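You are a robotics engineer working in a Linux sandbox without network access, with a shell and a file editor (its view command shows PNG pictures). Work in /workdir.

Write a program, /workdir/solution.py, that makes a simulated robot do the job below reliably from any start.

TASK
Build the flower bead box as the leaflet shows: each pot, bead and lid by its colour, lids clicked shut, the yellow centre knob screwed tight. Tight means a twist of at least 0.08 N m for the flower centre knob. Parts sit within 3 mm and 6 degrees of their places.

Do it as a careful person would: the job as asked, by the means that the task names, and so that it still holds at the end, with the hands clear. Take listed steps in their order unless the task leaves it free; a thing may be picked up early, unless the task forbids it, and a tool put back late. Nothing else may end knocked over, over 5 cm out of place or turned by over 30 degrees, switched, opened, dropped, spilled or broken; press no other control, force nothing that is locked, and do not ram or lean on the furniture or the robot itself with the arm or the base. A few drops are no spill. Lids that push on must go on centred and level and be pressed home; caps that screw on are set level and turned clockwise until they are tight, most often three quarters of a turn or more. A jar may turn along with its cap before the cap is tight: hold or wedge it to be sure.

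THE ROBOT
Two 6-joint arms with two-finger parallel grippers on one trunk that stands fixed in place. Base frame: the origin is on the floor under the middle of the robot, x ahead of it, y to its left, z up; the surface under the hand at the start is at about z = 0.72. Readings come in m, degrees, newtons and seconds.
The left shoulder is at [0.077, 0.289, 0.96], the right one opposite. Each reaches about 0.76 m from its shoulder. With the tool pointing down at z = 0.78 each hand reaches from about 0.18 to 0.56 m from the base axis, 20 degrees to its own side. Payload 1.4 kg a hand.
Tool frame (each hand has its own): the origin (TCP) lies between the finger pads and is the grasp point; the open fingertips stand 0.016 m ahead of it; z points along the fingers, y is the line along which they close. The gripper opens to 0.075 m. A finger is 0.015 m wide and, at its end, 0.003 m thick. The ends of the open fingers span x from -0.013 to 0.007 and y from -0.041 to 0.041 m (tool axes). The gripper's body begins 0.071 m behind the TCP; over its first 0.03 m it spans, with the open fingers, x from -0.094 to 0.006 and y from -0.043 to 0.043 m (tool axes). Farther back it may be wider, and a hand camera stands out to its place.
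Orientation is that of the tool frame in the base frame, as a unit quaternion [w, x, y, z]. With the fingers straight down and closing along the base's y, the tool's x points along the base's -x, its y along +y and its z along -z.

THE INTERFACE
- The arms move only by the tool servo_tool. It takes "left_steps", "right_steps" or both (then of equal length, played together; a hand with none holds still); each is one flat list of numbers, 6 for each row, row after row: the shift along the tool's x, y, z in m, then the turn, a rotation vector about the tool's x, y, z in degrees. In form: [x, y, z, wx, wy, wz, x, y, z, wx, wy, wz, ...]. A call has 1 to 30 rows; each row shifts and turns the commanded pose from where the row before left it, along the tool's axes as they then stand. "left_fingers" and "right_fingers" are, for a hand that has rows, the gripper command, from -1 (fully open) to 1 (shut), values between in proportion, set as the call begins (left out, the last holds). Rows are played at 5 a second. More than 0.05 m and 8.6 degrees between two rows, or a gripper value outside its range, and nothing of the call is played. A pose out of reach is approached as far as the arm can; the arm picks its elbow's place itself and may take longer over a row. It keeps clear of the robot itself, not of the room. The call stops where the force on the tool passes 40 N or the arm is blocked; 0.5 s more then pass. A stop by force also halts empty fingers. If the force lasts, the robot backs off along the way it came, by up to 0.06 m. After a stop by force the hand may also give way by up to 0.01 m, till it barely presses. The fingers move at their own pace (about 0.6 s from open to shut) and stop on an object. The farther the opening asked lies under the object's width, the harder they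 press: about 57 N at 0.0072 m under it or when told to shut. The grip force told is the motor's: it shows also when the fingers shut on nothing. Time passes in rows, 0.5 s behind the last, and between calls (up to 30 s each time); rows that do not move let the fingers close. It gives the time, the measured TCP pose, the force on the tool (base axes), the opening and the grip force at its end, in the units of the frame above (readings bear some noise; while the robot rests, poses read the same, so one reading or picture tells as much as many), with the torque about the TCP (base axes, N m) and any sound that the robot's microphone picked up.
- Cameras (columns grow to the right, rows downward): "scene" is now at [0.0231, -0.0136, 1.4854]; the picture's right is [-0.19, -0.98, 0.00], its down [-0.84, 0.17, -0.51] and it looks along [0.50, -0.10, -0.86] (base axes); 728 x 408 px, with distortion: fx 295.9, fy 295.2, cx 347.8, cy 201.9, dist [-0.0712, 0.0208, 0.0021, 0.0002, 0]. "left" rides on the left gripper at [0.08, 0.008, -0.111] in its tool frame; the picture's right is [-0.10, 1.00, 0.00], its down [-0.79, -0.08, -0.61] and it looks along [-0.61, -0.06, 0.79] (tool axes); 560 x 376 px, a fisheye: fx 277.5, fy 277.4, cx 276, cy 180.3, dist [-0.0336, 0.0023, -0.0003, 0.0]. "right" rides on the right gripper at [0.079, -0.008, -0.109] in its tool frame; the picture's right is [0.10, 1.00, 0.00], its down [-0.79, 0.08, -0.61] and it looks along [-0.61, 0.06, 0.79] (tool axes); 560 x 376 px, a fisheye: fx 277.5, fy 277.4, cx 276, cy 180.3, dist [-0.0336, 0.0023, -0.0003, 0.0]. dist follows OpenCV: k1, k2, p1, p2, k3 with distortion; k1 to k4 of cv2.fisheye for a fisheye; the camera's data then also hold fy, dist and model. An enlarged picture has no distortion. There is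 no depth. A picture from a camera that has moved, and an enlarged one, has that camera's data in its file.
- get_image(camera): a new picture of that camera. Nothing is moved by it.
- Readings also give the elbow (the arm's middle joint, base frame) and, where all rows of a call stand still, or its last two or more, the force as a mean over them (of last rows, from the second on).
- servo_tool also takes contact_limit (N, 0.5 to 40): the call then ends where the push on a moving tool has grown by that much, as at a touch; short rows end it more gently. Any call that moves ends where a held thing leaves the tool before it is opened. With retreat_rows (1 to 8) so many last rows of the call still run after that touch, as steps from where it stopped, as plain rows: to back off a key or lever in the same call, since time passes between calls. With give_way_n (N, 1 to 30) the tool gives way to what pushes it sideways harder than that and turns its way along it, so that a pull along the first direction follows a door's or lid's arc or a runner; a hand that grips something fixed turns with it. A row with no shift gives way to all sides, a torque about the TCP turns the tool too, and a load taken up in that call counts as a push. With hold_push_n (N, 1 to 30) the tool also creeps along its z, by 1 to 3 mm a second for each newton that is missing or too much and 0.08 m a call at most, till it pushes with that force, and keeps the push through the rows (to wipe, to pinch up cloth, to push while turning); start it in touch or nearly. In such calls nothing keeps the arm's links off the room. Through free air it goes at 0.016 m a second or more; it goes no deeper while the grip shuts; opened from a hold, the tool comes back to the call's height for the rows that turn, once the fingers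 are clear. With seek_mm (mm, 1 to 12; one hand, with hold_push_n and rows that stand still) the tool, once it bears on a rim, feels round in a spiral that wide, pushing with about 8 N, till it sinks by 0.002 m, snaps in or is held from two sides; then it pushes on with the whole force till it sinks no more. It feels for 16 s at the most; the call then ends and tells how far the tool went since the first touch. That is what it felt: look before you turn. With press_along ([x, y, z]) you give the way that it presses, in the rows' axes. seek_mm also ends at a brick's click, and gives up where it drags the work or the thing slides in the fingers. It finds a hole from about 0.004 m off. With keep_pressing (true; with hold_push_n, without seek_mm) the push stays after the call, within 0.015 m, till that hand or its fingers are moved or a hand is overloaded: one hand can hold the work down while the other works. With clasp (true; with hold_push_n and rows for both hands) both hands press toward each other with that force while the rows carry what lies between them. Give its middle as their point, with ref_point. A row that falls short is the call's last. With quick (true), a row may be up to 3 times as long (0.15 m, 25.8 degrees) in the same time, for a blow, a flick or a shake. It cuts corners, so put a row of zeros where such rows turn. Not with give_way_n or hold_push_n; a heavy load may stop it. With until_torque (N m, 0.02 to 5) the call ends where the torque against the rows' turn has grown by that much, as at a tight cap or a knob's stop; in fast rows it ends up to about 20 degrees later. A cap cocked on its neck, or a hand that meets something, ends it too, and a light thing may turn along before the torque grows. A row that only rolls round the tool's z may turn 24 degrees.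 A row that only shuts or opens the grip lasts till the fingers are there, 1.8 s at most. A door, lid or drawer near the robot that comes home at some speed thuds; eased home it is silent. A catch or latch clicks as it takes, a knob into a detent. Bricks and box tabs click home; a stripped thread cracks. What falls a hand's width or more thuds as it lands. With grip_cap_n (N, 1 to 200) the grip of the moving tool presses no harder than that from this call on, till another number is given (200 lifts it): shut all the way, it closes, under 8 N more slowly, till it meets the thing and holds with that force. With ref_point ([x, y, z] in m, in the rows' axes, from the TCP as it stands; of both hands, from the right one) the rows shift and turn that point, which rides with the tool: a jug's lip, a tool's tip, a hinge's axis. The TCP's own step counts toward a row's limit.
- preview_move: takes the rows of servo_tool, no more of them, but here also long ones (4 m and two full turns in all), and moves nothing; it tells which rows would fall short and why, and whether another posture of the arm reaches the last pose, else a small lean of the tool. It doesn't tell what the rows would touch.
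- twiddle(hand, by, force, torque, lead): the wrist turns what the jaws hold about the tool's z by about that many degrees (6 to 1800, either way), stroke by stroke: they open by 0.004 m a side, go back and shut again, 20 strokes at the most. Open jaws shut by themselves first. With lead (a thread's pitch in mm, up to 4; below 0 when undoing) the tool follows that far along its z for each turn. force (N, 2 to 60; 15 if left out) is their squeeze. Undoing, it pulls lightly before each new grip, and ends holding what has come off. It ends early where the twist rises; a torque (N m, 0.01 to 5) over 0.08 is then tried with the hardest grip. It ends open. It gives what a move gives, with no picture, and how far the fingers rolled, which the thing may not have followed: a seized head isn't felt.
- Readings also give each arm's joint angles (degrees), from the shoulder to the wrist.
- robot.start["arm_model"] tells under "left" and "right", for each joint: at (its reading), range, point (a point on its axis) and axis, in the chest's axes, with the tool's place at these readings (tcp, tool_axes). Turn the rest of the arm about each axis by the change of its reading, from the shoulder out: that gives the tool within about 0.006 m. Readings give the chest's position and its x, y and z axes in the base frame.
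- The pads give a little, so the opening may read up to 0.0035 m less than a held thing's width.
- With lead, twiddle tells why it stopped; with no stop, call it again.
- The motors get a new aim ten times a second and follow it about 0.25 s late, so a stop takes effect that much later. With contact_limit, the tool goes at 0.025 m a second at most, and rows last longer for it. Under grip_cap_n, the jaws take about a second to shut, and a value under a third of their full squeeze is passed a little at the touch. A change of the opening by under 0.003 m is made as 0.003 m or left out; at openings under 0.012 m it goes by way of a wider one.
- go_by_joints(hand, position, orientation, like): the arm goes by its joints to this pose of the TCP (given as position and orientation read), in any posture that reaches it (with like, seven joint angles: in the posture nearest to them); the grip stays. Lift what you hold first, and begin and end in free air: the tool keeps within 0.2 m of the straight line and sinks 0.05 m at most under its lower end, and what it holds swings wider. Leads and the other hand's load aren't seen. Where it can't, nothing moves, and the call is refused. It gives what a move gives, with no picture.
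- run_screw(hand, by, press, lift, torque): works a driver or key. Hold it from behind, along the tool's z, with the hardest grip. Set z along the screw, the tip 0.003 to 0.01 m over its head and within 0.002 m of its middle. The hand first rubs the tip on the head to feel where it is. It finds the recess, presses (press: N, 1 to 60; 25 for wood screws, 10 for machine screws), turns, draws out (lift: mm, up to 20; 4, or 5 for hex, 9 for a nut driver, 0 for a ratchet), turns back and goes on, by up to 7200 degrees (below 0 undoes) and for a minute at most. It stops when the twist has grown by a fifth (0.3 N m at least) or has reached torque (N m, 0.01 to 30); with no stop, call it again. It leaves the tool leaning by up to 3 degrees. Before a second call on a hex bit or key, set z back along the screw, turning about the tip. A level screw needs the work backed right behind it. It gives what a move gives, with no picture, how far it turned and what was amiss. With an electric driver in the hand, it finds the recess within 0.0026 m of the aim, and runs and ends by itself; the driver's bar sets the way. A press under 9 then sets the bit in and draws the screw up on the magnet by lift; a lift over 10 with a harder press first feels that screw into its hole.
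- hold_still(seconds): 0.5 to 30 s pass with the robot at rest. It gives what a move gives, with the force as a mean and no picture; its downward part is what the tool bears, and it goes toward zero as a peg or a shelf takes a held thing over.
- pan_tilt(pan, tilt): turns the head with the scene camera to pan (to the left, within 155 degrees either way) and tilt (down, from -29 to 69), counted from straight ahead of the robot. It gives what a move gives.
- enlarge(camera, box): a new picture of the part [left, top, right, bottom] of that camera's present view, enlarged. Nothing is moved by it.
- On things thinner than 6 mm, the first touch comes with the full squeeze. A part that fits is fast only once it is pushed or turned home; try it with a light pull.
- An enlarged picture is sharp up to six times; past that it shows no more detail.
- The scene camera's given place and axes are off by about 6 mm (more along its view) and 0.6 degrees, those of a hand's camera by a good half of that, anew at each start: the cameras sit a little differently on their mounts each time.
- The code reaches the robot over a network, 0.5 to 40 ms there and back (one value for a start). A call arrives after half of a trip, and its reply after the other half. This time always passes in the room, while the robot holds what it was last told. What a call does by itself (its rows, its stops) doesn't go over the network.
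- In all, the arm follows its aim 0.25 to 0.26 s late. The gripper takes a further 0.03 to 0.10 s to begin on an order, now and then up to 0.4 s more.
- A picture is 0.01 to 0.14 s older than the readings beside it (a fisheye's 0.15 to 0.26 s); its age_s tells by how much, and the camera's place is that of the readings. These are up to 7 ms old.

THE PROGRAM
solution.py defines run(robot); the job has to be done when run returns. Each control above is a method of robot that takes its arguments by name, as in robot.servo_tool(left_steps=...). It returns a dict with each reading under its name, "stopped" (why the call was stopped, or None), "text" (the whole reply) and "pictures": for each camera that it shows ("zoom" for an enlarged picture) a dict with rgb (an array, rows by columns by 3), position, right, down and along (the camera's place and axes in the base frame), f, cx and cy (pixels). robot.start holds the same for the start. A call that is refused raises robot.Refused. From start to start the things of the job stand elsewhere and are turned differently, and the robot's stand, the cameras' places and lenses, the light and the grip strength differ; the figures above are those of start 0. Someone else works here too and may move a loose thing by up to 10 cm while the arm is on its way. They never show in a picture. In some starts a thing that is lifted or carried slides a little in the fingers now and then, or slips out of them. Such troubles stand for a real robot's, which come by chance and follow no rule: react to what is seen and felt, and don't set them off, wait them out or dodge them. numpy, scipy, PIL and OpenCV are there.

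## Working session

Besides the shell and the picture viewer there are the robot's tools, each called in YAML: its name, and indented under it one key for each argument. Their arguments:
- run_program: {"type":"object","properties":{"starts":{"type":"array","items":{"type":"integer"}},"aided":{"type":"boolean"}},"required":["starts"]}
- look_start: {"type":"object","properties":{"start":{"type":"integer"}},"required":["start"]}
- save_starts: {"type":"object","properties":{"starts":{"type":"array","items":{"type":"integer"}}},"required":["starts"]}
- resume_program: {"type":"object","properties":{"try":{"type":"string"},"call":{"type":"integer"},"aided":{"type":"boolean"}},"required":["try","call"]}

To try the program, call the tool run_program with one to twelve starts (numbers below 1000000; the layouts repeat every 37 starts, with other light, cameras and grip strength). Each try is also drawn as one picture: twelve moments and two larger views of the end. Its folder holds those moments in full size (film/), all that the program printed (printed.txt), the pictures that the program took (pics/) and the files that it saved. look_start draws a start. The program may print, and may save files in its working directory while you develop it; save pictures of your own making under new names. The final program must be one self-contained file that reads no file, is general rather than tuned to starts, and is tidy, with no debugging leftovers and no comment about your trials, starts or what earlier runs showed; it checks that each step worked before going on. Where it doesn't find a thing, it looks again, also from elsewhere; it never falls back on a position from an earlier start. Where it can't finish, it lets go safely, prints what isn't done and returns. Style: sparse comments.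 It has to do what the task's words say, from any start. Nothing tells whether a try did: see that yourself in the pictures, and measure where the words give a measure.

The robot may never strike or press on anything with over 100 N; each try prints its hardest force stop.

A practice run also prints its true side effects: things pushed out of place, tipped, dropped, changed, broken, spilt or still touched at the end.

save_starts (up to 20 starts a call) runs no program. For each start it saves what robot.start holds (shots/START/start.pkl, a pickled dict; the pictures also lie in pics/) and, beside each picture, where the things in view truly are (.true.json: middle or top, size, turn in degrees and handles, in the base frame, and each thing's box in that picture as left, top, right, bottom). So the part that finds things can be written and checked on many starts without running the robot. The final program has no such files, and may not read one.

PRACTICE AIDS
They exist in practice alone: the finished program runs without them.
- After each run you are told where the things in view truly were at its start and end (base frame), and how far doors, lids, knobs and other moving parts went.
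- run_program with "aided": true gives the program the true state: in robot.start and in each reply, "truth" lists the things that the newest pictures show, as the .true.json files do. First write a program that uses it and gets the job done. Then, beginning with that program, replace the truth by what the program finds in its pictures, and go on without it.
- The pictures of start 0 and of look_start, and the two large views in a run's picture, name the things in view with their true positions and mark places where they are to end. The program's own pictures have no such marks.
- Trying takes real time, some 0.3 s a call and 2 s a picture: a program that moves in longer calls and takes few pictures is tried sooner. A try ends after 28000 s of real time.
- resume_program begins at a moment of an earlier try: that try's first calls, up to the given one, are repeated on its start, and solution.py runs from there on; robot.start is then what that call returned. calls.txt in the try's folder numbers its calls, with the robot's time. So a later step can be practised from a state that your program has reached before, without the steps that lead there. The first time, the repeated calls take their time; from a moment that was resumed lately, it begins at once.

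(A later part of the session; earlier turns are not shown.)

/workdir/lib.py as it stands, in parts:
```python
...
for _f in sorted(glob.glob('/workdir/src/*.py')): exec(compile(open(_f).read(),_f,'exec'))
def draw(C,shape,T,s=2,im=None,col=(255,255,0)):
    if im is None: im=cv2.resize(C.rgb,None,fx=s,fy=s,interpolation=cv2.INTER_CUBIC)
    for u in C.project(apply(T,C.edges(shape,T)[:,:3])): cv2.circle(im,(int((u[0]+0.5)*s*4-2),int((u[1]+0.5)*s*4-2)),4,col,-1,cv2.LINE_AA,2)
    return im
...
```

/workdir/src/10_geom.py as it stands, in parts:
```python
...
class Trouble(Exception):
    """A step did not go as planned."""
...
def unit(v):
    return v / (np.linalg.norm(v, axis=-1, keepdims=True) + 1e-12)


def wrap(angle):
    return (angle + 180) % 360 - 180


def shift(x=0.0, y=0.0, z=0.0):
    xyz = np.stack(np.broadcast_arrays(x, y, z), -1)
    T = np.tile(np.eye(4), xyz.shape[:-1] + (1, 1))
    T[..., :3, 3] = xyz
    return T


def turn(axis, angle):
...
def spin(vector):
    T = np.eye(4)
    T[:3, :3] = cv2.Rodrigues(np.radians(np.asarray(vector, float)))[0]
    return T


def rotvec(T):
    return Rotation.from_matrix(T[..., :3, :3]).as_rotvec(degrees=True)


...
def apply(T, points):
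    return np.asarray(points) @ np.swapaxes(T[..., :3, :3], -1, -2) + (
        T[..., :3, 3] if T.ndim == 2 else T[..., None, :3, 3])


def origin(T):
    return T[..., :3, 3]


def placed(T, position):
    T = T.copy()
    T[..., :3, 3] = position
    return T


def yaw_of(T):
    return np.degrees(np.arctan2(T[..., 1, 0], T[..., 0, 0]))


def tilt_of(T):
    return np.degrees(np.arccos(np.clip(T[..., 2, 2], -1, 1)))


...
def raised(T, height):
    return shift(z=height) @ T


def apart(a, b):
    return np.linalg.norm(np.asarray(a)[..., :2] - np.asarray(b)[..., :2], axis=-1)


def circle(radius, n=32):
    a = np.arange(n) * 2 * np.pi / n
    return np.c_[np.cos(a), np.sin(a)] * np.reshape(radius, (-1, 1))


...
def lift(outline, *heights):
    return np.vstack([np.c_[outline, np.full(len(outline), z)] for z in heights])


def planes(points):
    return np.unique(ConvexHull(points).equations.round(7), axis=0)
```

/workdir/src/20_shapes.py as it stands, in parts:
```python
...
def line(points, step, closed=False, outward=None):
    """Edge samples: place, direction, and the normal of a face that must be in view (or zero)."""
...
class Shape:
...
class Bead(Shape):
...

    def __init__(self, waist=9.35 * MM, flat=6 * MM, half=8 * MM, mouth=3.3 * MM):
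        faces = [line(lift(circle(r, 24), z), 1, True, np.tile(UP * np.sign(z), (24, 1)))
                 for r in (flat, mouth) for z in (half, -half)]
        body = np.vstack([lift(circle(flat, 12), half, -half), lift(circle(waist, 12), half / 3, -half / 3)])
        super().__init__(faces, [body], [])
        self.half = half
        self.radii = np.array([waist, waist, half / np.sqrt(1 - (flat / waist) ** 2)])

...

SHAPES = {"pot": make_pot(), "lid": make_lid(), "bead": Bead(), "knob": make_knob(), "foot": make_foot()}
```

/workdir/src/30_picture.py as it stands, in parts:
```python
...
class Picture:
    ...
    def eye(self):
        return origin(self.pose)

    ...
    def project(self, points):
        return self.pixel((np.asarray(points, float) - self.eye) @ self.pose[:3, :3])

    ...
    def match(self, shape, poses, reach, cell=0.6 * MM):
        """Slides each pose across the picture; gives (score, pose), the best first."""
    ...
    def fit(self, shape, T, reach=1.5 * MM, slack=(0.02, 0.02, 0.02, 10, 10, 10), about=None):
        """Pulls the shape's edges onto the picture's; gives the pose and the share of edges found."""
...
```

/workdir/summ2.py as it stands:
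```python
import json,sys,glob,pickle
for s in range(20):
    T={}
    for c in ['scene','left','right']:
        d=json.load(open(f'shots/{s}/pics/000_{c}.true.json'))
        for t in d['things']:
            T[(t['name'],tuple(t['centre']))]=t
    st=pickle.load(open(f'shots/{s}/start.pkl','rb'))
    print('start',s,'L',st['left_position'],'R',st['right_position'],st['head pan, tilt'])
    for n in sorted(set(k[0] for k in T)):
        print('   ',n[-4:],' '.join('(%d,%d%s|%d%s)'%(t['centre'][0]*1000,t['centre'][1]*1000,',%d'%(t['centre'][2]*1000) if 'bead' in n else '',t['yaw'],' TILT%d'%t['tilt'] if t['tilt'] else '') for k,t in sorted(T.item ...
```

View /workdir/m.png

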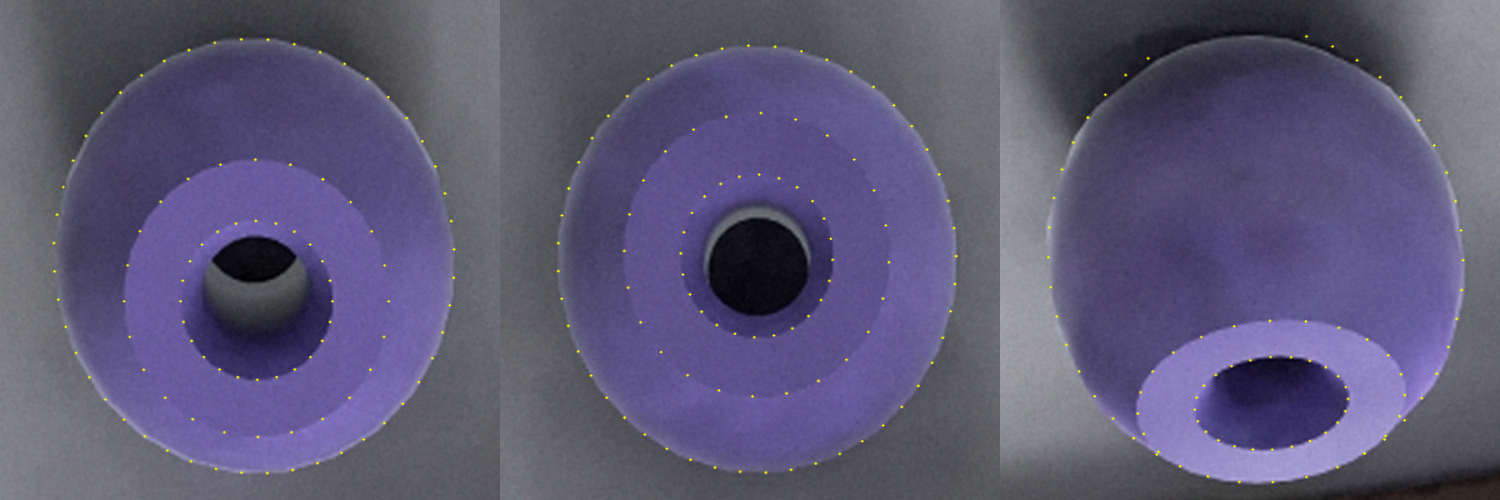

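```bash
cd /workdir; python3 - <<'E'
s=open('src/20_shapes.py').read()
s=s.replace("mouth=3.3 * MM","mouth=3.44 * MM")
s=s.replace('''

SHAPES = {''','''

def make_fingertips(gap):
    lines = (((4, 0, 16), (-4, 0, 16), 1), ((-8, 0, 12), (-20, 0, -3), 2),
             ((7, 3.54, 12), (7, 6.38, -4), 1.4), ((7, 1.7, 16.1), (7, 2.7, 16.1), 0.25))
    return Shape([line((np.array([a, b]) * MM + [0, gap / 2, 0]) * [1, side, 1], step * MM)
                  for a, b, step in lines for side in (1, -1)])


def finger(gap, side):
    """Points on one finger, in the tool frame, from its tip to its base."""
    points = []
    for s in (0, 3, 7, 12, 18, 26, 36, 48, 62, 77):
        for k in np.linspace(0, 1, 3 + s // 10):
            x = 7 - k * (11 + min(s, 4) + 0.8 * s)
            points += [(x, y, 16 - s) for y in (0, 3 + s * (0.2 + 0.22 * k * min(s / 40, 1)))]
    return (np.array(points) * MM + [0, gap / 2, 0]) * [1, side, 1]


def hand_points(gap):
    body = itertools.product((-94, -44, 6), (-48, 0, 48), (-71, -100))
    camera = itertools.product((62, 102), (-28, 28), (-98, -140))
    motor = lift(circle(38, 8) + [-44, 0], -130, -170, -210)
    return np.vstack([finger(gap, 1), finger(gap, -1), np.vstack([*body, *camera, motor]) * MM])


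SHAPES = {''')
open('src/20_shapes.py','w').write(s)
s=open('src/30_picture.py').read()
s+='''
    def locate(self, shape, T, reach=3 * MM, depth=0.01, yaws=(0,), tilt=0, slack=None, poses=None):
        """Searches round a pose: sideways by reach, along the view by the share depth."""
        size = np.ptp(shape.fixed[:, :3], axis=0).max()
        scales = 1 + np.linspace(-depth, depth, 1 + 2 * int(round(depth * size / (3 * MM) + 0.3 * (depth > 0))))
        tilts = [spin([a, b, 0]) for a, b in itertools.product({-tilt, 0, tilt}, repeat=2)]
        poses = [t @ T @ turn("z", a) for a in yaws for t in tilts] if poses is None else poses
        poses = [placed(P, self.eye + (origin(T) - self.eye) * s) for P in poses for s in scales]
        cell = np.clip(size / 100, 0.35 * MM, 1.1 * MM)
        slack = (0.02, 0.02, 0.02, 10, 10, 10) if slack is None else slack
        best = T, 0.0
        for _, guess in self.match(shape, poses, reach, cell)[:3]:
            found = self.fit(shape, guess, 2 * cell, slack, placed(guess, origin(T)))
            best = max(best, found, key=lambda item: item[1])
            if best[1] > 0.8:
                break
        return best
'''
open('src/30_picture.py','w').write(s)
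E
cat > src/40_arm.py <<'E'
# ---------------------------------------------------------------- one arm

JOINTS = [0, 1, 3, 4, 5, 6]
OPEN = 75 * MM
DOWN = turn("y", 180)
PLATE = (0.16, 0.88)  # the robot's own mounting plate: front edge and top
TIP = np.array([0, 0, 10 * MM])


def tool(position, yaw, lean=0.0):
    """The tool pointing down, its camera on the near side at yaw 0; a lean points it ahead."""
    return shift(*position) @ turn("z", yaw) @ turn("y", -np.asarray(lean)) @ DOWN


class Arm:
    def __init__(self, robot, hand):
        self.robot, self.hand = robot, hand
        self.side = 1 if hand == "left" else -1
        model = robot.start["arm_model"][hand]
        at, limits, point, axis = (np.array(model[k])[JOINTS] for k in ("at", "range", "point", "axis"))
        chest = np.array(robot.start["chest position"])[2] * UP
        self.low, self.high = limits.T
        self.base = np.r_[point[0, :2], point[1, 2]] + chest
        self.offset = apart(point[1], point[0])
        upper, fore = point[2] - point[1], point[3] - point[2]
        self.links = np.linalg.norm([upper, fore, np.cross(point[4] - point[3], axis[4])], axis=1)
        self.bend = at[2] - np.degrees(np.arccos(unit(upper) @ unit(fore)))
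        self.reach = np.zeros(3)
        self.reach = apply(inv(self.forward(at)), np.array(model["tcp"]) + chest)
        self.aim = at
        self.error = np.zeros(12)  # joint zeros, base shift, camera tilt
        self.lens_shift = np.zeros(3)
        self.sightings = []
        self.stick = np.tile([0.45, 1.5, 1.0, 0.85, 0.85, 0.7], (2, 1))  # friction, in degrees of aim
        self.read(robot.start)
        self.lens = Picture(robot.start["pictures"][hand])
        self.lens_mount = inv(self.reading) @ self.lens.pose
        self.white = self.lens.white
        self.held = None

    # ---- kinematics

    def forward(self, q):
        q = np.moveaxis(np.asarray(q, float), -1, 0)
        a, b, c = self.links
        return (shift(*self.base) @ turn("z", -q[0]) @ shift(self.offset) @ turn("y", q[1]) @ shift(z=a)
                @ turn("y", q[2] - self.bend) @ shift(z=b) @ turn("y", q[3] + self.bend) @ shift(z=c)
                @ turn("x", 90 - q[4]) @ turn("z", -q[5]) @ shift(*self.reach))

    def backward(self, T):
        """Joint angles for tool poses; NaN where they are out of reach."""
        a, b, c = self.links
        wrist = origin(T @ shift(*-self.reach)) - self.base
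        azimuth = np.degrees(np.arctan2(wrist[..., 1], wrist[..., 0]))
        R = turn("z", -azimuth) @ T
        pitch = np.arctan2(R[..., 0, 2], R[..., 2, 2]) % (2 * np.pi)
        r = np.hypot(wrist[..., 0], wrist[..., 1]) - self.offset - c * np.sin(pitch)
        z = wrist[..., 2] - c * np.cos(pitch)
        cosine = (r * r + z * z - a * a - b * b) / (2 * a * b)
        elbow = np.arccos(np.where(np.abs(cosine) < 1, cosine, np.nan))
        q2 = np.degrees(np.arctan2(r, z) - np.arctan2(b * np.sin(elbow), a + b * np.cos(elbow)))
        q3 = np.degrees(elbow) + self.bend
        return np.stack([-azimuth, q2, q3, np.degrees(pitch) - q2 - q3, 90 + np.degrees(np.arcsin(R[..., 1, 2])),
                         np.degrees(np.arctan2(-R[..., 1, 0], R[..., 1, 1]))], -1)

    def true(self, q, error=None):
        error = self.error if error is None else error
        return shift(*error[6:9] * MM) @ self.forward(q + error[:6])

    def joints(self, T):
        return self.backward(shift(*-self.error[6:9] * MM) @ T) - self.error[:6]

    def room(self, q):
        """Degrees to the nearest joint limit or to a straight elbow."""
        low = np.maximum(self.low, [-180, -180, self.bend + 12, -180, -180, -180])
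        return np.nan_to_num(np.minimum(q - low, self.high - q).min(-1), nan=-90)

    @property
    def pose(self):
        return self.true(self.q)

    def read(self, reply):
        """Takes a reply in; the pose reading refines the coarser joint readings."""
        self.reply = reply
        self.gap = reply[self.hand + "_finger_gap"]
        w, x, y, z = reply[self.hand + "_orientation"]
        T = shift(*reply[self.hand + "_position"])
        T[:3, :3] = Rotation.from_quat([x, y, z, w]).as_matrix()
        q = np.array(reply[self.hand + "_joint angles"])[JOINTS]
        near = self.forward(q + np.vstack([np.zeros(6), np.eye(6) * 0.01]))
        e = np.c_[(origin(T) - origin(near)) / 6e-5, rotvec(T @ inv(near)) / 0.04]
        J = (e[0] - e[1:]).T / 0.01
        self.q = q + np.linalg.solve(J.T @ J + np.eye(6) / 0.03 ** 2, J.T @ e[0])
        self.reading = placed(self.forward(self.q), origin(T))

    # ---- camera

    def lens_fix(self, error=None):
        error = self.error if error is None else error
        return shift(*TIP) @ spin(error[9:]) @ shift(*(self.lens_shift - TIP))

    def look(self, centre=None, radius=0.0):
        """A picture from the hand, enlarged round a point if one is given, in calibrated coordinates."""
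        if centre is None:
            reply = self.robot.get_image(camera=self.hand)
            data = reply["pictures"][self.hand]
        else:
            self.lens.pose = self.pose @ self.lens_fix() @ self.lens_mount
            uv = np.clip(self.lens.project(centre), 12, self.lens.size - 13)
            half = np.minimum(max(radius / self.lens.scale(centre), 45), np.minimum(uv, self.lens.size - 1 - uv))
            reply = self.robot.enlarge(camera=self.hand, box=[int(v) for v in (*(uv - half), *(uv + half))])
            data = reply["pictures"]["zoom"]
        self.read(reply)
        picture = Picture(data, self.white)
        picture.pose = self.pose @ self.lens_fix() @ inv(self.reading) @ picture.pose
        body = np.array(list(itertools.product((-94, 6), (-48, 48), (-64, -100)))) * MM
        near, far = (finger(self.gap, s) for s in (1, -1))
        picture.blockers = [planes(p) @ inv(self.pose) for p in (near, far, body)]
        keep_picture(self, data, picture)  #D
        return picture

    def find_fingertips(self):
        """Measures where the camera sits on the hand."""
        picture = self.look(apply(self.pose, TIP), 52 * MM)
        picture.blockers = []
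        shape = make_fingertips(self.gap)
        T, quality = picture.locate(shape, self.pose, 14 * MM, 0.12, slack=(0.03, 0.03, 0.03, 0.2, 0.2, 0.2))
        log("fingertips", self.hand, quality, apply(inv(self.pose) @ T, TIP) - TIP)  #D
        if quality > 0.8:
            self.lens_shift -= apply(inv(self.pose) @ T, TIP) - TIP
        return quality > 0.8

    def learn(self, T, height, mark, surveyed, spread):
        """Calibrates on a thing seen standing level; gives its pose in the new calibration."""
        seen = inv(self.pose @ self.lens_fix()) @ T
        self.sightings.append((self.q, seen, height, mark, surveyed, spread))
        q, X, height, marks, surveyed, spread = (np.array(column) for column in zip(*self.sightings))
        same = (marks[:, None] == marks) / spread ** 2
        same /= same.sum(1, keepdims=True)
        first = same.argmax(1)

        def misfit(error):
            P = self.true(q, error) @ self.lens_fix(error) @ X
            xy = origin(P)[:, :2]
            yaw = wrap(yaw_of(P) - yaw_of(P[first]))
            rows = np.c_[(xy - same @ xy) / (0.8 * MM), (origin(P)[:, 2] - height) / (0.8 * MM),
                         np.degrees(P[:, :2, 2]) / 0.2, (yaw - same @ yaw) / 0.25] / spread[:, None]
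            anchor = np.nan_to_num(same @ xy - surveyed) / (3 * MM) * np.sqrt(same.diagonal())[:, None]
            return np.r_[rows.ravel(), anchor.ravel(), error / ([2] * 3 + [3] * 3 + [10, 10, 3] + [0.4] * 3)]

        result = least_squares(misfit, self.error, loss="soft_l1", f_scale=2, diff_step=None, max_nfev=20)
        self.error = result.x
        log("  learn", self.hand, len(q), self.error.round(1), "last", result.fun[6 * len(q) - 6:6 * len(q)].round(1))  #D
        return self.pose @ self.lens_fix() @ seen

    # ---- motion

    def rows(self, aims):
        rows = []
        for aim in aims:
            aim = np.clip(aim, self.low + 0.5, self.high - 0.5)
            step = inv(self.forward(self.aim)) @ self.forward(aim)
            n = int(max(np.linalg.norm(origin(step)) / 0.045, np.linalg.norm(rotvec(step)) / 8)) + 1
            poses = self.forward(np.linspace(self.aim, aim, n + 1))
            steps = inv(poses[:-1]) @ poses[1:]
            rows += np.c_[origin(steps), rotvec(steps)].tolist()
            self.aim = aim
        return rows

    def play(self, aims, gap=None, **options):
        rows = self.rows(aims)
        if gap is not None:
            options[self.hand + "_fingers"] = float(np.clip(1 - 2 * gap / OPEN, -1, 1))
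        for i in range(0, len(rows), 30):
            self.read(self.robot.servo_tool(**{self.hand + "_steps": sum(rows[i:i + 30], [])}, **options))
            note_reply(self)  #D
            if self.reply["stopped"]:
                self.aim = None
                raise Trouble(self.reply["stopped"])

    def regain(self):
        """After a stop the robot's aim is unknown: rise a little and set it anew."""
        for _ in range(4):
            if self.aim is not None:
                return
            rise = self.reading[:3, :3].T @ UP * 0.012
            self.read(self.robot.servo_tool(**{self.hand + "_steps": [*rise.tolist(), 0.0, 0.0, 0.0] * 4}))
            x, y, z, w = Rotation.from_matrix(self.reading[:3, :3]).as_quat()
            aim, T = self.backward(self.reading), self.reading
            try:
                self.read(self.robot.go_by_joints(hand=self.hand, position=origin(T).tolist(), orientation=[w, x, y, z],
                                                  like=list(self.reply[self.hand + "_joint angles"])))
            except self.robot.Refused:
                continue
            self.aim = None if self.reply["stopped"] else aim
        if self.aim is None:
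            raise Trouble("the %s arm is stuck" % self.hand)

    def follow(self, path, pace, gap=None):
        """Runs along joint angles, leading each joint by its friction."""
        if not np.isfinite(path).all():
            raise Trouble("out of reach")
        steps = inv(self.forward(path[:-1])) @ self.forward(path[1:])
        length = np.r_[0, np.cumsum(np.maximum(np.linalg.norm(origin(steps), axis=1),
                                               np.linalg.norm(rotvec(steps), axis=1) * 0.005) + 1e-9)]
        t = np.linspace(0, 1, int(1.4 * length[-1] / pace) + 3)
        at = length[-1] * (1 - np.cos(np.pi * t)) / 2
        q = np.stack([np.interp(at, length, path[:, j]) for j in range(6)], 1)
        rate = np.diff(q, axis=0) / np.diff(at)[:, None] * min(length[-1], 0.03)
        lead = np.tanh(rate / 0.3) * 0.7 * np.where(rate > 0, self.stick[0], self.stick[1])
        self.play([*(q[1:] + lead), q[-1] + lead[-1], q[-1]], gap)

    def straight(self, start, goal, n=12):
        t = np.linspace(0, 1, n)[:, None]
        poses = self.true(start + t * (self.joints(goal) - start))
        return self.joints(placed(poses, origin(poses[0]) + t * (origin(goal) - origin(poses[0]))))

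    def move(self, goal, pace=0.015, gap=None):
        self.follow(self.straight(self.q, goal), pace, gap)

    def plate_room(self, q, gap):
        """How far the hand is from the mounting plate, both as it is and as the robot reads it."""
        points = np.concatenate([apply(T, hand_points(gap)) for T in (self.true(q), self.forward(q))], -2)
        return np.maximum(points[..., 0] - PLATE[0], points[..., 2] - PLATE[1]).min(-1)

    def travel(self, goal, floor, pace=0.035, gap=None):
        """Goes up to the height floor, across and down to the goal."""
        start, t = self.pose, np.linspace(0, 1, 30)[:, None]
        for height in floor + np.arange(0, 0.13, 0.02):
            a, b = (raised(T, max(height - T[2, 3], 0)) for T in (start, goal))
            across = self.joints(a) + t * (self.joints(b) - self.joints(a))
            poses = self.true(across)
            even = self.joints(raised(poses, a[2, 3] + t[:, 0] * (b[2, 3] - a[2, 3]) - poses[:, 2, 3]))
            across = np.where((self.room(even) > 0)[:, None], even, across)
            if np.isfinite(across).all() and self.plate_room(across, max(self.gap, gap or 0)).min() > -3 * MM:
                path = np.vstack([self.straight(self.q, a), across, self.straight(across[-1], goal)])
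                return self.follow(path, pace, gap)
        raise Trouble("no clear way for the %s arm" % self.hand)

    def nudge(self, change):
        """A short pulse past each joint's friction; the friction is learnt from the result."""
        before, moving = self.q, np.abs(change) > 0.035
        way = (change < 0).astype(int), np.arange(6)
        pulse = np.sign(change) * moving * (self.stick[way] + np.minimum(np.abs(change) * 1.3, np.abs(change) + 0.2))
        self.play([before + pulse, before + pulse, before + change * moving])
        got = (self.q - before) * np.sign(change)
        short = np.clip(0.6 * (np.abs(change) - got), -0.25, 0.2) + 0.04 * (got < 0.02)
        self.stick[way] = np.clip(self.stick[way] + moving * short, 0.1, 2.8)
        log("    nudge", change.round(2), (self.q - before).round(2))  #D

    def settle(self, goal, point=TIP, within=1.0 * MM, tilt=1.2, depth=None, tries=10):
        """Brings a point of the tool to its goal, if it can with the joints that move most evenly."""
        scale = np.array([within, within, depth or within, tilt, tilt, tilt])
        for _ in range(tries + 1):
            near = self.true(self.q + np.vstack([np.zeros(6), np.eye(6) * 0.01]))
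            e = np.c_[apply(goal, point) - apply(near, [point])[:, 0], rotvec(goal @ inv(near))] / scale
            worst = max(np.hypot(*e[0, :2]), np.hypot(*e[0, 3:5]), abs(e[0, 2]), abs(e[0, 5]))
            log("    settle", (e[0] * scale * [1e3, 1e3, 1e3, 1, 1, 1]).round(1))  #D
            if worst < 1 or _ == tries:
                return worst < 1
            weight = np.array([1, 1, 1, 0.15, 0.15, 0.5])
            J = (e[0] - e[1:]).T / 0.01
            for used in ([1, 3, 4, 5], [0, 1, 3, 4, 5], [1, 2, 3, 4, 5], [0, 1, 2, 3, 4, 5]):
                change = np.zeros(6)
                change[used] = np.linalg.lstsq(J[:, used] * weight[:, None], e[0] * weight, rcond=None)[0]
                if np.linalg.norm(e[0] - J @ change) < 0.75:
                    break
            self.nudge(change * min(1, 2.5 / np.abs(change).max()))

    def set_gap(self, gap):
        self.play([self.aim], gap)

    def shut(self, force):
        self.play([self.aim] * 2, 0.0, grip_cap_n=force)
E
cat > t6.py <<'E'
from lib import *
class Rb: pass
def log(*a): print(*a)
for run,T0 in (('008_start1',shift(0.4704,-0.03,0.726)),):
    D=pickle.load(open(f'runs/{run}/out.pkl','rb')); rb=Rb(); rb.start=pickle.load(open('shots/1/start.pkl','rb'))
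    for h in ('left','right'):
        a=Arm(rb,h); print(a.links,a.bend,a.reach,a.base,a.offset)
        for n in D:
            if not n.startswith(h+'_v'): continue
            p,R,q,qc=D[n]['tcp']; T=shift(*p); T[:3,:3]=R; a.q=q; a.reading=placed(a.forward(q),p)
            print(n,(origin(a.forward(q))-p)*1e3,rotvec(a.forward(q)@inv(T)).round(2),np.abs(a.backward(a.forward(q))-q).max().round(8))
            C=Picture(D[n],a.white); C.pose=a.pose@a.lens_fix()@inv(a.reading)@C.pose
            t=time.time(); first=len(a.sightings)<2
            F,ql=C.locate(SHAPES['foot'],T0,35*MM if first else 15*MM,0.08 if first else 0.04,(-3,0,3),3.5 if first else 0); print('  ',round(ql,2),origin(F),tilt_of(F).round(2),yaw_of(F).round(2),round(time.time()-t,1))
            if ql>0.65: a.learn(F,MAT,0,origin(T0)[:2],1.0)
E
cat > dbg.py <<'E'
import pickle, time
np.set_printoptions(precision=4, suppress=True, linewidth=200)
KEEP = []
CLOCK = [0.0]
def log(*a):
    print('%.0f' % CLOCK[0], *[round(float(x), 3) if isinstance(x, (float, np.floating)) else x for x in a])
def keep_picture(arm, data, picture):
    KEEP.append(1); picture.n = len(KEEP)
    d = {k: v for k, v in data.items() if k != 'rgb'}; d['png'] = cv2.imencode('.png', data['rgb'])[1]
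    d.update(pose=picture.pose, white=picture.white, blockers=picture.blockers)
    if arm: d.update(tool=arm.pose, gap=arm.gap, q=arm.q, hand=arm.hand, truth=arm.reply.get('truth'))
    pickle.dump(d, open('p%03d.pkl' % picture.n, 'wb'))
def note_reply(arm):
    CLOCK[0] = arm.reply['time_s']
    extra = [l for l in arm.reply['text'].split('\n') if not l.startswith(('left', 'right', 'time_s', 'chest', 'head', 'truth'))]
    if extra: log('   REPLY', ' | '.join(extra)[:300])
def show(tag, picture, T, quality):
    log('  see', tag, 'p%d' % picture.n, 'q', quality, (origin(T) * 1e3).round(1), 'yaw', round(float(yaw_of(T)), 1), 'tilt', round(float(tilt_of(T)), 1))
    pickle.dump((tag, picture.n, T, quality), open('fits.pkl', 'ab'))
E
python3 t6.py
```

```text
[0.264  0.2523 0.074 ] 13.76378184961601 [0.0439 0.     0.1663] [0.06 0.3  0.96] 0.01996246477767712
left_v1 [-0.0502  0.0344 -0.0095] [ 0.02 -0.01 -0.01] 0.0
   0.89 [ 0.4731 -0.0439  0.7348] 3.04 -0.15 1.1Traceback (most recent call last):
  File "/workdir/t6.py", line 15, in <module>
    if ql>0.65: a.learn(F,MAT,0,origin(T0)[:2],1.0)
                ~~~~~~~^^^^^^^^^^^^^^^^^^^^^^^^^^^^
  File "/workdir/src/40_arm.py", line 153, in learn
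    log("  learn", self.hand, len(q), self.error.round(1), "last", result.fun[6 * len(q) - 6:6 * len(q)].round(1))  #D
    ^^^
NameError: name 'log' is not defined
```

```bash
cd /workdir; sed -i 's|^def draw|def log(*a): print(*a)\ndef draw|' lib.py; sed -i '/^def log/d; s/print(n,(origin.*$/print(n,end="")/' t6.py; sed -i "s/(('008_start1',shift(0.4704,-0.03,0.726)),)/(('008_start1',shift(0.4704,-0.03,0.726)),('008_start18',shift(0.4704,-0.03,0.726)))/; s|shots/1/start.pkl'|shots/'+run[9:]+'/start.pkl'|" t6.py; python3 summ2.py | grep -A1 "start 18"; python3 t6.py
```

```text
start 18 L [0.2932, 0.1651, 1.0063] R [0.3117, -0.1187, 0.9679] [13.1, 68.8]
    foot (476,20|-90)
[0.264  0.2523 0.074 ] 13.76378184961601 [0.0439 0.     0.1663] [0.06 0.3  0.96] 0.01996246477767712
left_v1   0.89 [ 0.4731 -0.0439  0.7348] 3.04 -0.15 1.1
  learn left 1 [-0.7  0.5  0.1  2.3  0.1  0.3  6.2 -2.3  0.3  0.   0.1 -0. ] last [ 0.   0.  -0.  -0.1  0.1  0. ]
left_v2   0.88 [ 0.4709 -0.0296  0.7277] 0.18 1.13 1.0
  learn left 2 [-0.7 -0.1  0.9  2.3 -0.  -0.1  8.8 -4.1 -0.8  0.  -0.  -0. ] last [ 0.4  0.3  0.6 -0.3  0.1  0.6]
left_v3   0.91 [ 0.4697 -0.0295  0.7255] 0.17 0.33 0.1
  learn left 3 [-0.7 -0.1  0.9  2.3 -0.  -0.1  8.8 -4.1 -0.9  0.  -0.1 -0. ] last [ 0.   0.1 -0.4  0.6 -0.2 -0.7]
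left_v10   0.89 [ 0.4699 -0.0311  0.7292] 0.12 0.31 0.1
  learn left 4 [-0.9  0.5  0.3  2.3 -0.4 -0.2  7.3 -2.5  0.4 -0.3 -0.1  0.1] last [-0.7 -0.8  1.7  0.7  0.3 -0.5]
left_v11   0.88 [ 0.4679 -0.0306  0.7242] 0.19 0.2 0.1
  learn left 5 [-1.   0.3  0.5  2.2 -0.8 -0.1  7.8 -2.5 -0.3 -0.8  0.   0.1] last [-1.3 -1.2 -1.   0.1  0.9 -0.8]
left_v12   0.87 [ 0.4718 -0.029   0.7264] 0.08 0.68 0.1
  learn left 6 [-1.   0.5  0.2  2.4 -0.9  0.1  7.3 -2.1 -0.2 -0.9 -0.   0.1] last [1.8 1.  0.2 0.2 0.  0.4]
[0.264  0.2523 0.074 ] 13.768831394106584 [0.0476 0.3362 0.1682] [ 0.06 -0.3   0.96] 0.02003247363657319
right_v0   0.0 [ 0.4704 -0.03    0.726 ] 0.0 0.0 0.2
right_v1   0.0 [ 0.4704 -0.03    0.726 ] 0.0 0.0 0.2
right_v2   0.0 [ 0.4704 -0.03    0.726 ] 0.0 0.0 0.2
right_v3   0.0 [ 0.4704 -0.03    0.726 ] 0.0 0.0 0.2
right_v4   0.0 [ 0.4704 -0.03    0.726 ] 0.0 0.0 0.3
right_v7   0.0 [ 0.4704 -0.03    0.726 ] 0.0 0.0 0.2
right_v10   0.0 [ 0.4704 -0.03    0.726 ] 0.0 0.0 0.2
right_v11   0.0 [ 0.4704 -0.03    0.726 ] 0.0 0.0 0.2
right_v12   0.0 [ 0.4704 -0.03    0.726 ] 0.0 0.0 0.2
[0.264  0.2522 0.0739] 13.761811121750625 [ 0.0439 -0.0001  0.1664] [0.06   0.3    0.9601] 0.019948934808655824
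left_v1   0.33 [0.4844 0.0085 0.6971] 5.21 -2.94 1.0
left_v2   0.3 [ 0.5068 -0.007   0.6962] 6.21 -2.47 1.1
left_v3   0.32 [0.4845 0.009  0.6914] 3.92 -2.21 1.1
left_v10   0.33 [0.4927 0.0126 0.7075] 3.61 0.04 1.0
left_v11   0.31 [0.4798 0.0047 0.7042] 3.82 -2.01 0.9
left_v12   0.3 [0.4843 0.0093 0.6878] 4.77 -2.77 2.1
[0.264  0.2522 0.074 ] 13.766492014401166 [0.0504 0.3623 0.1651] [ 0.06   -0.3     0.9601] 0.019981241202688092
right_v0   0.0 [ 0.4704 -0.03    0.726 ] 0.0 0.0 0.2
right_v1   0.0 [ 0.4704 -0.03    0.726 ] 0.0 0.0 0.2
right_v2   0.0 [ 0.4704 -0.03    0.726 ] 0.0 0.0 0.2
right_v3   0.0 [ 0.4704 -0.03    0.726 ] 0.0 0.0 0.2
right_v4   0.0 [ 0.4704 -0.03    0.726 ] 0.0 0.0 0.3
right_v7   0.0 [ 0.4704 -0.03    0.726 ] 0.0 0.0 0.2
right_v10   0.0 [ 0.4704 -0.03    0.726 ] 0.0 0.0 0.2
right_v11   0.0 [ 0.4704 -0.03    0.726 ] 0.0 0.0 0.2
right_v12   0.0 [ 0.4704 -0.03    0.726 ] 0.0 0.0 0.2
```

```bash
cd /workdir; python3 - <<'E'
import pickle,json
s=pickle.load(open('shots/0/start.pkl','rb')); print(json.dumps(s['arm_model']['right']))
E
```

```text
{"at": [20.34, 19.69, 0.0, 90.08, 70.05, 89.39, 19.76], "range": [[-148.0, 173.0], [-88.0, 118.0], [0.0, 0.0], [2.0, 175.0], [-88.0, 88.0], [2.0, 178.0], [-118.0, 118.0]], "point": [[0.06, -0.3, -0.0409], [0.0787, -0.293, 0.0], [0.0787, -0.293, 0.0], [0.1622, -0.2621, 0.2486], [0.3974, -0.1749, 0.2221], [0.4346, -0.1611, 0.1482], [0.3975, -0.1744, 0.1128]], "axis": [[0.0, 0.0, 1.0], [-0.3477, 0.9376, 0.0], [0.0, 0.0, 0.0], [-0.3477, 0.9376, 0.0], [-0.3477, 0.9376, 0.0], [-0.9376, -0.3477, -0.003], [-0.0009, 0.011, -0.9999]], "slides": [false, false, false, false, false, false, false], "tcp": [0.3534, -0.1734, -0.0181], "tool_axes": [[-0.9999, -0.0102, 0.0008], [-0.0102, 0.9999, 0.011], [-0.0009, 0.011, -0.9999]]}
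```

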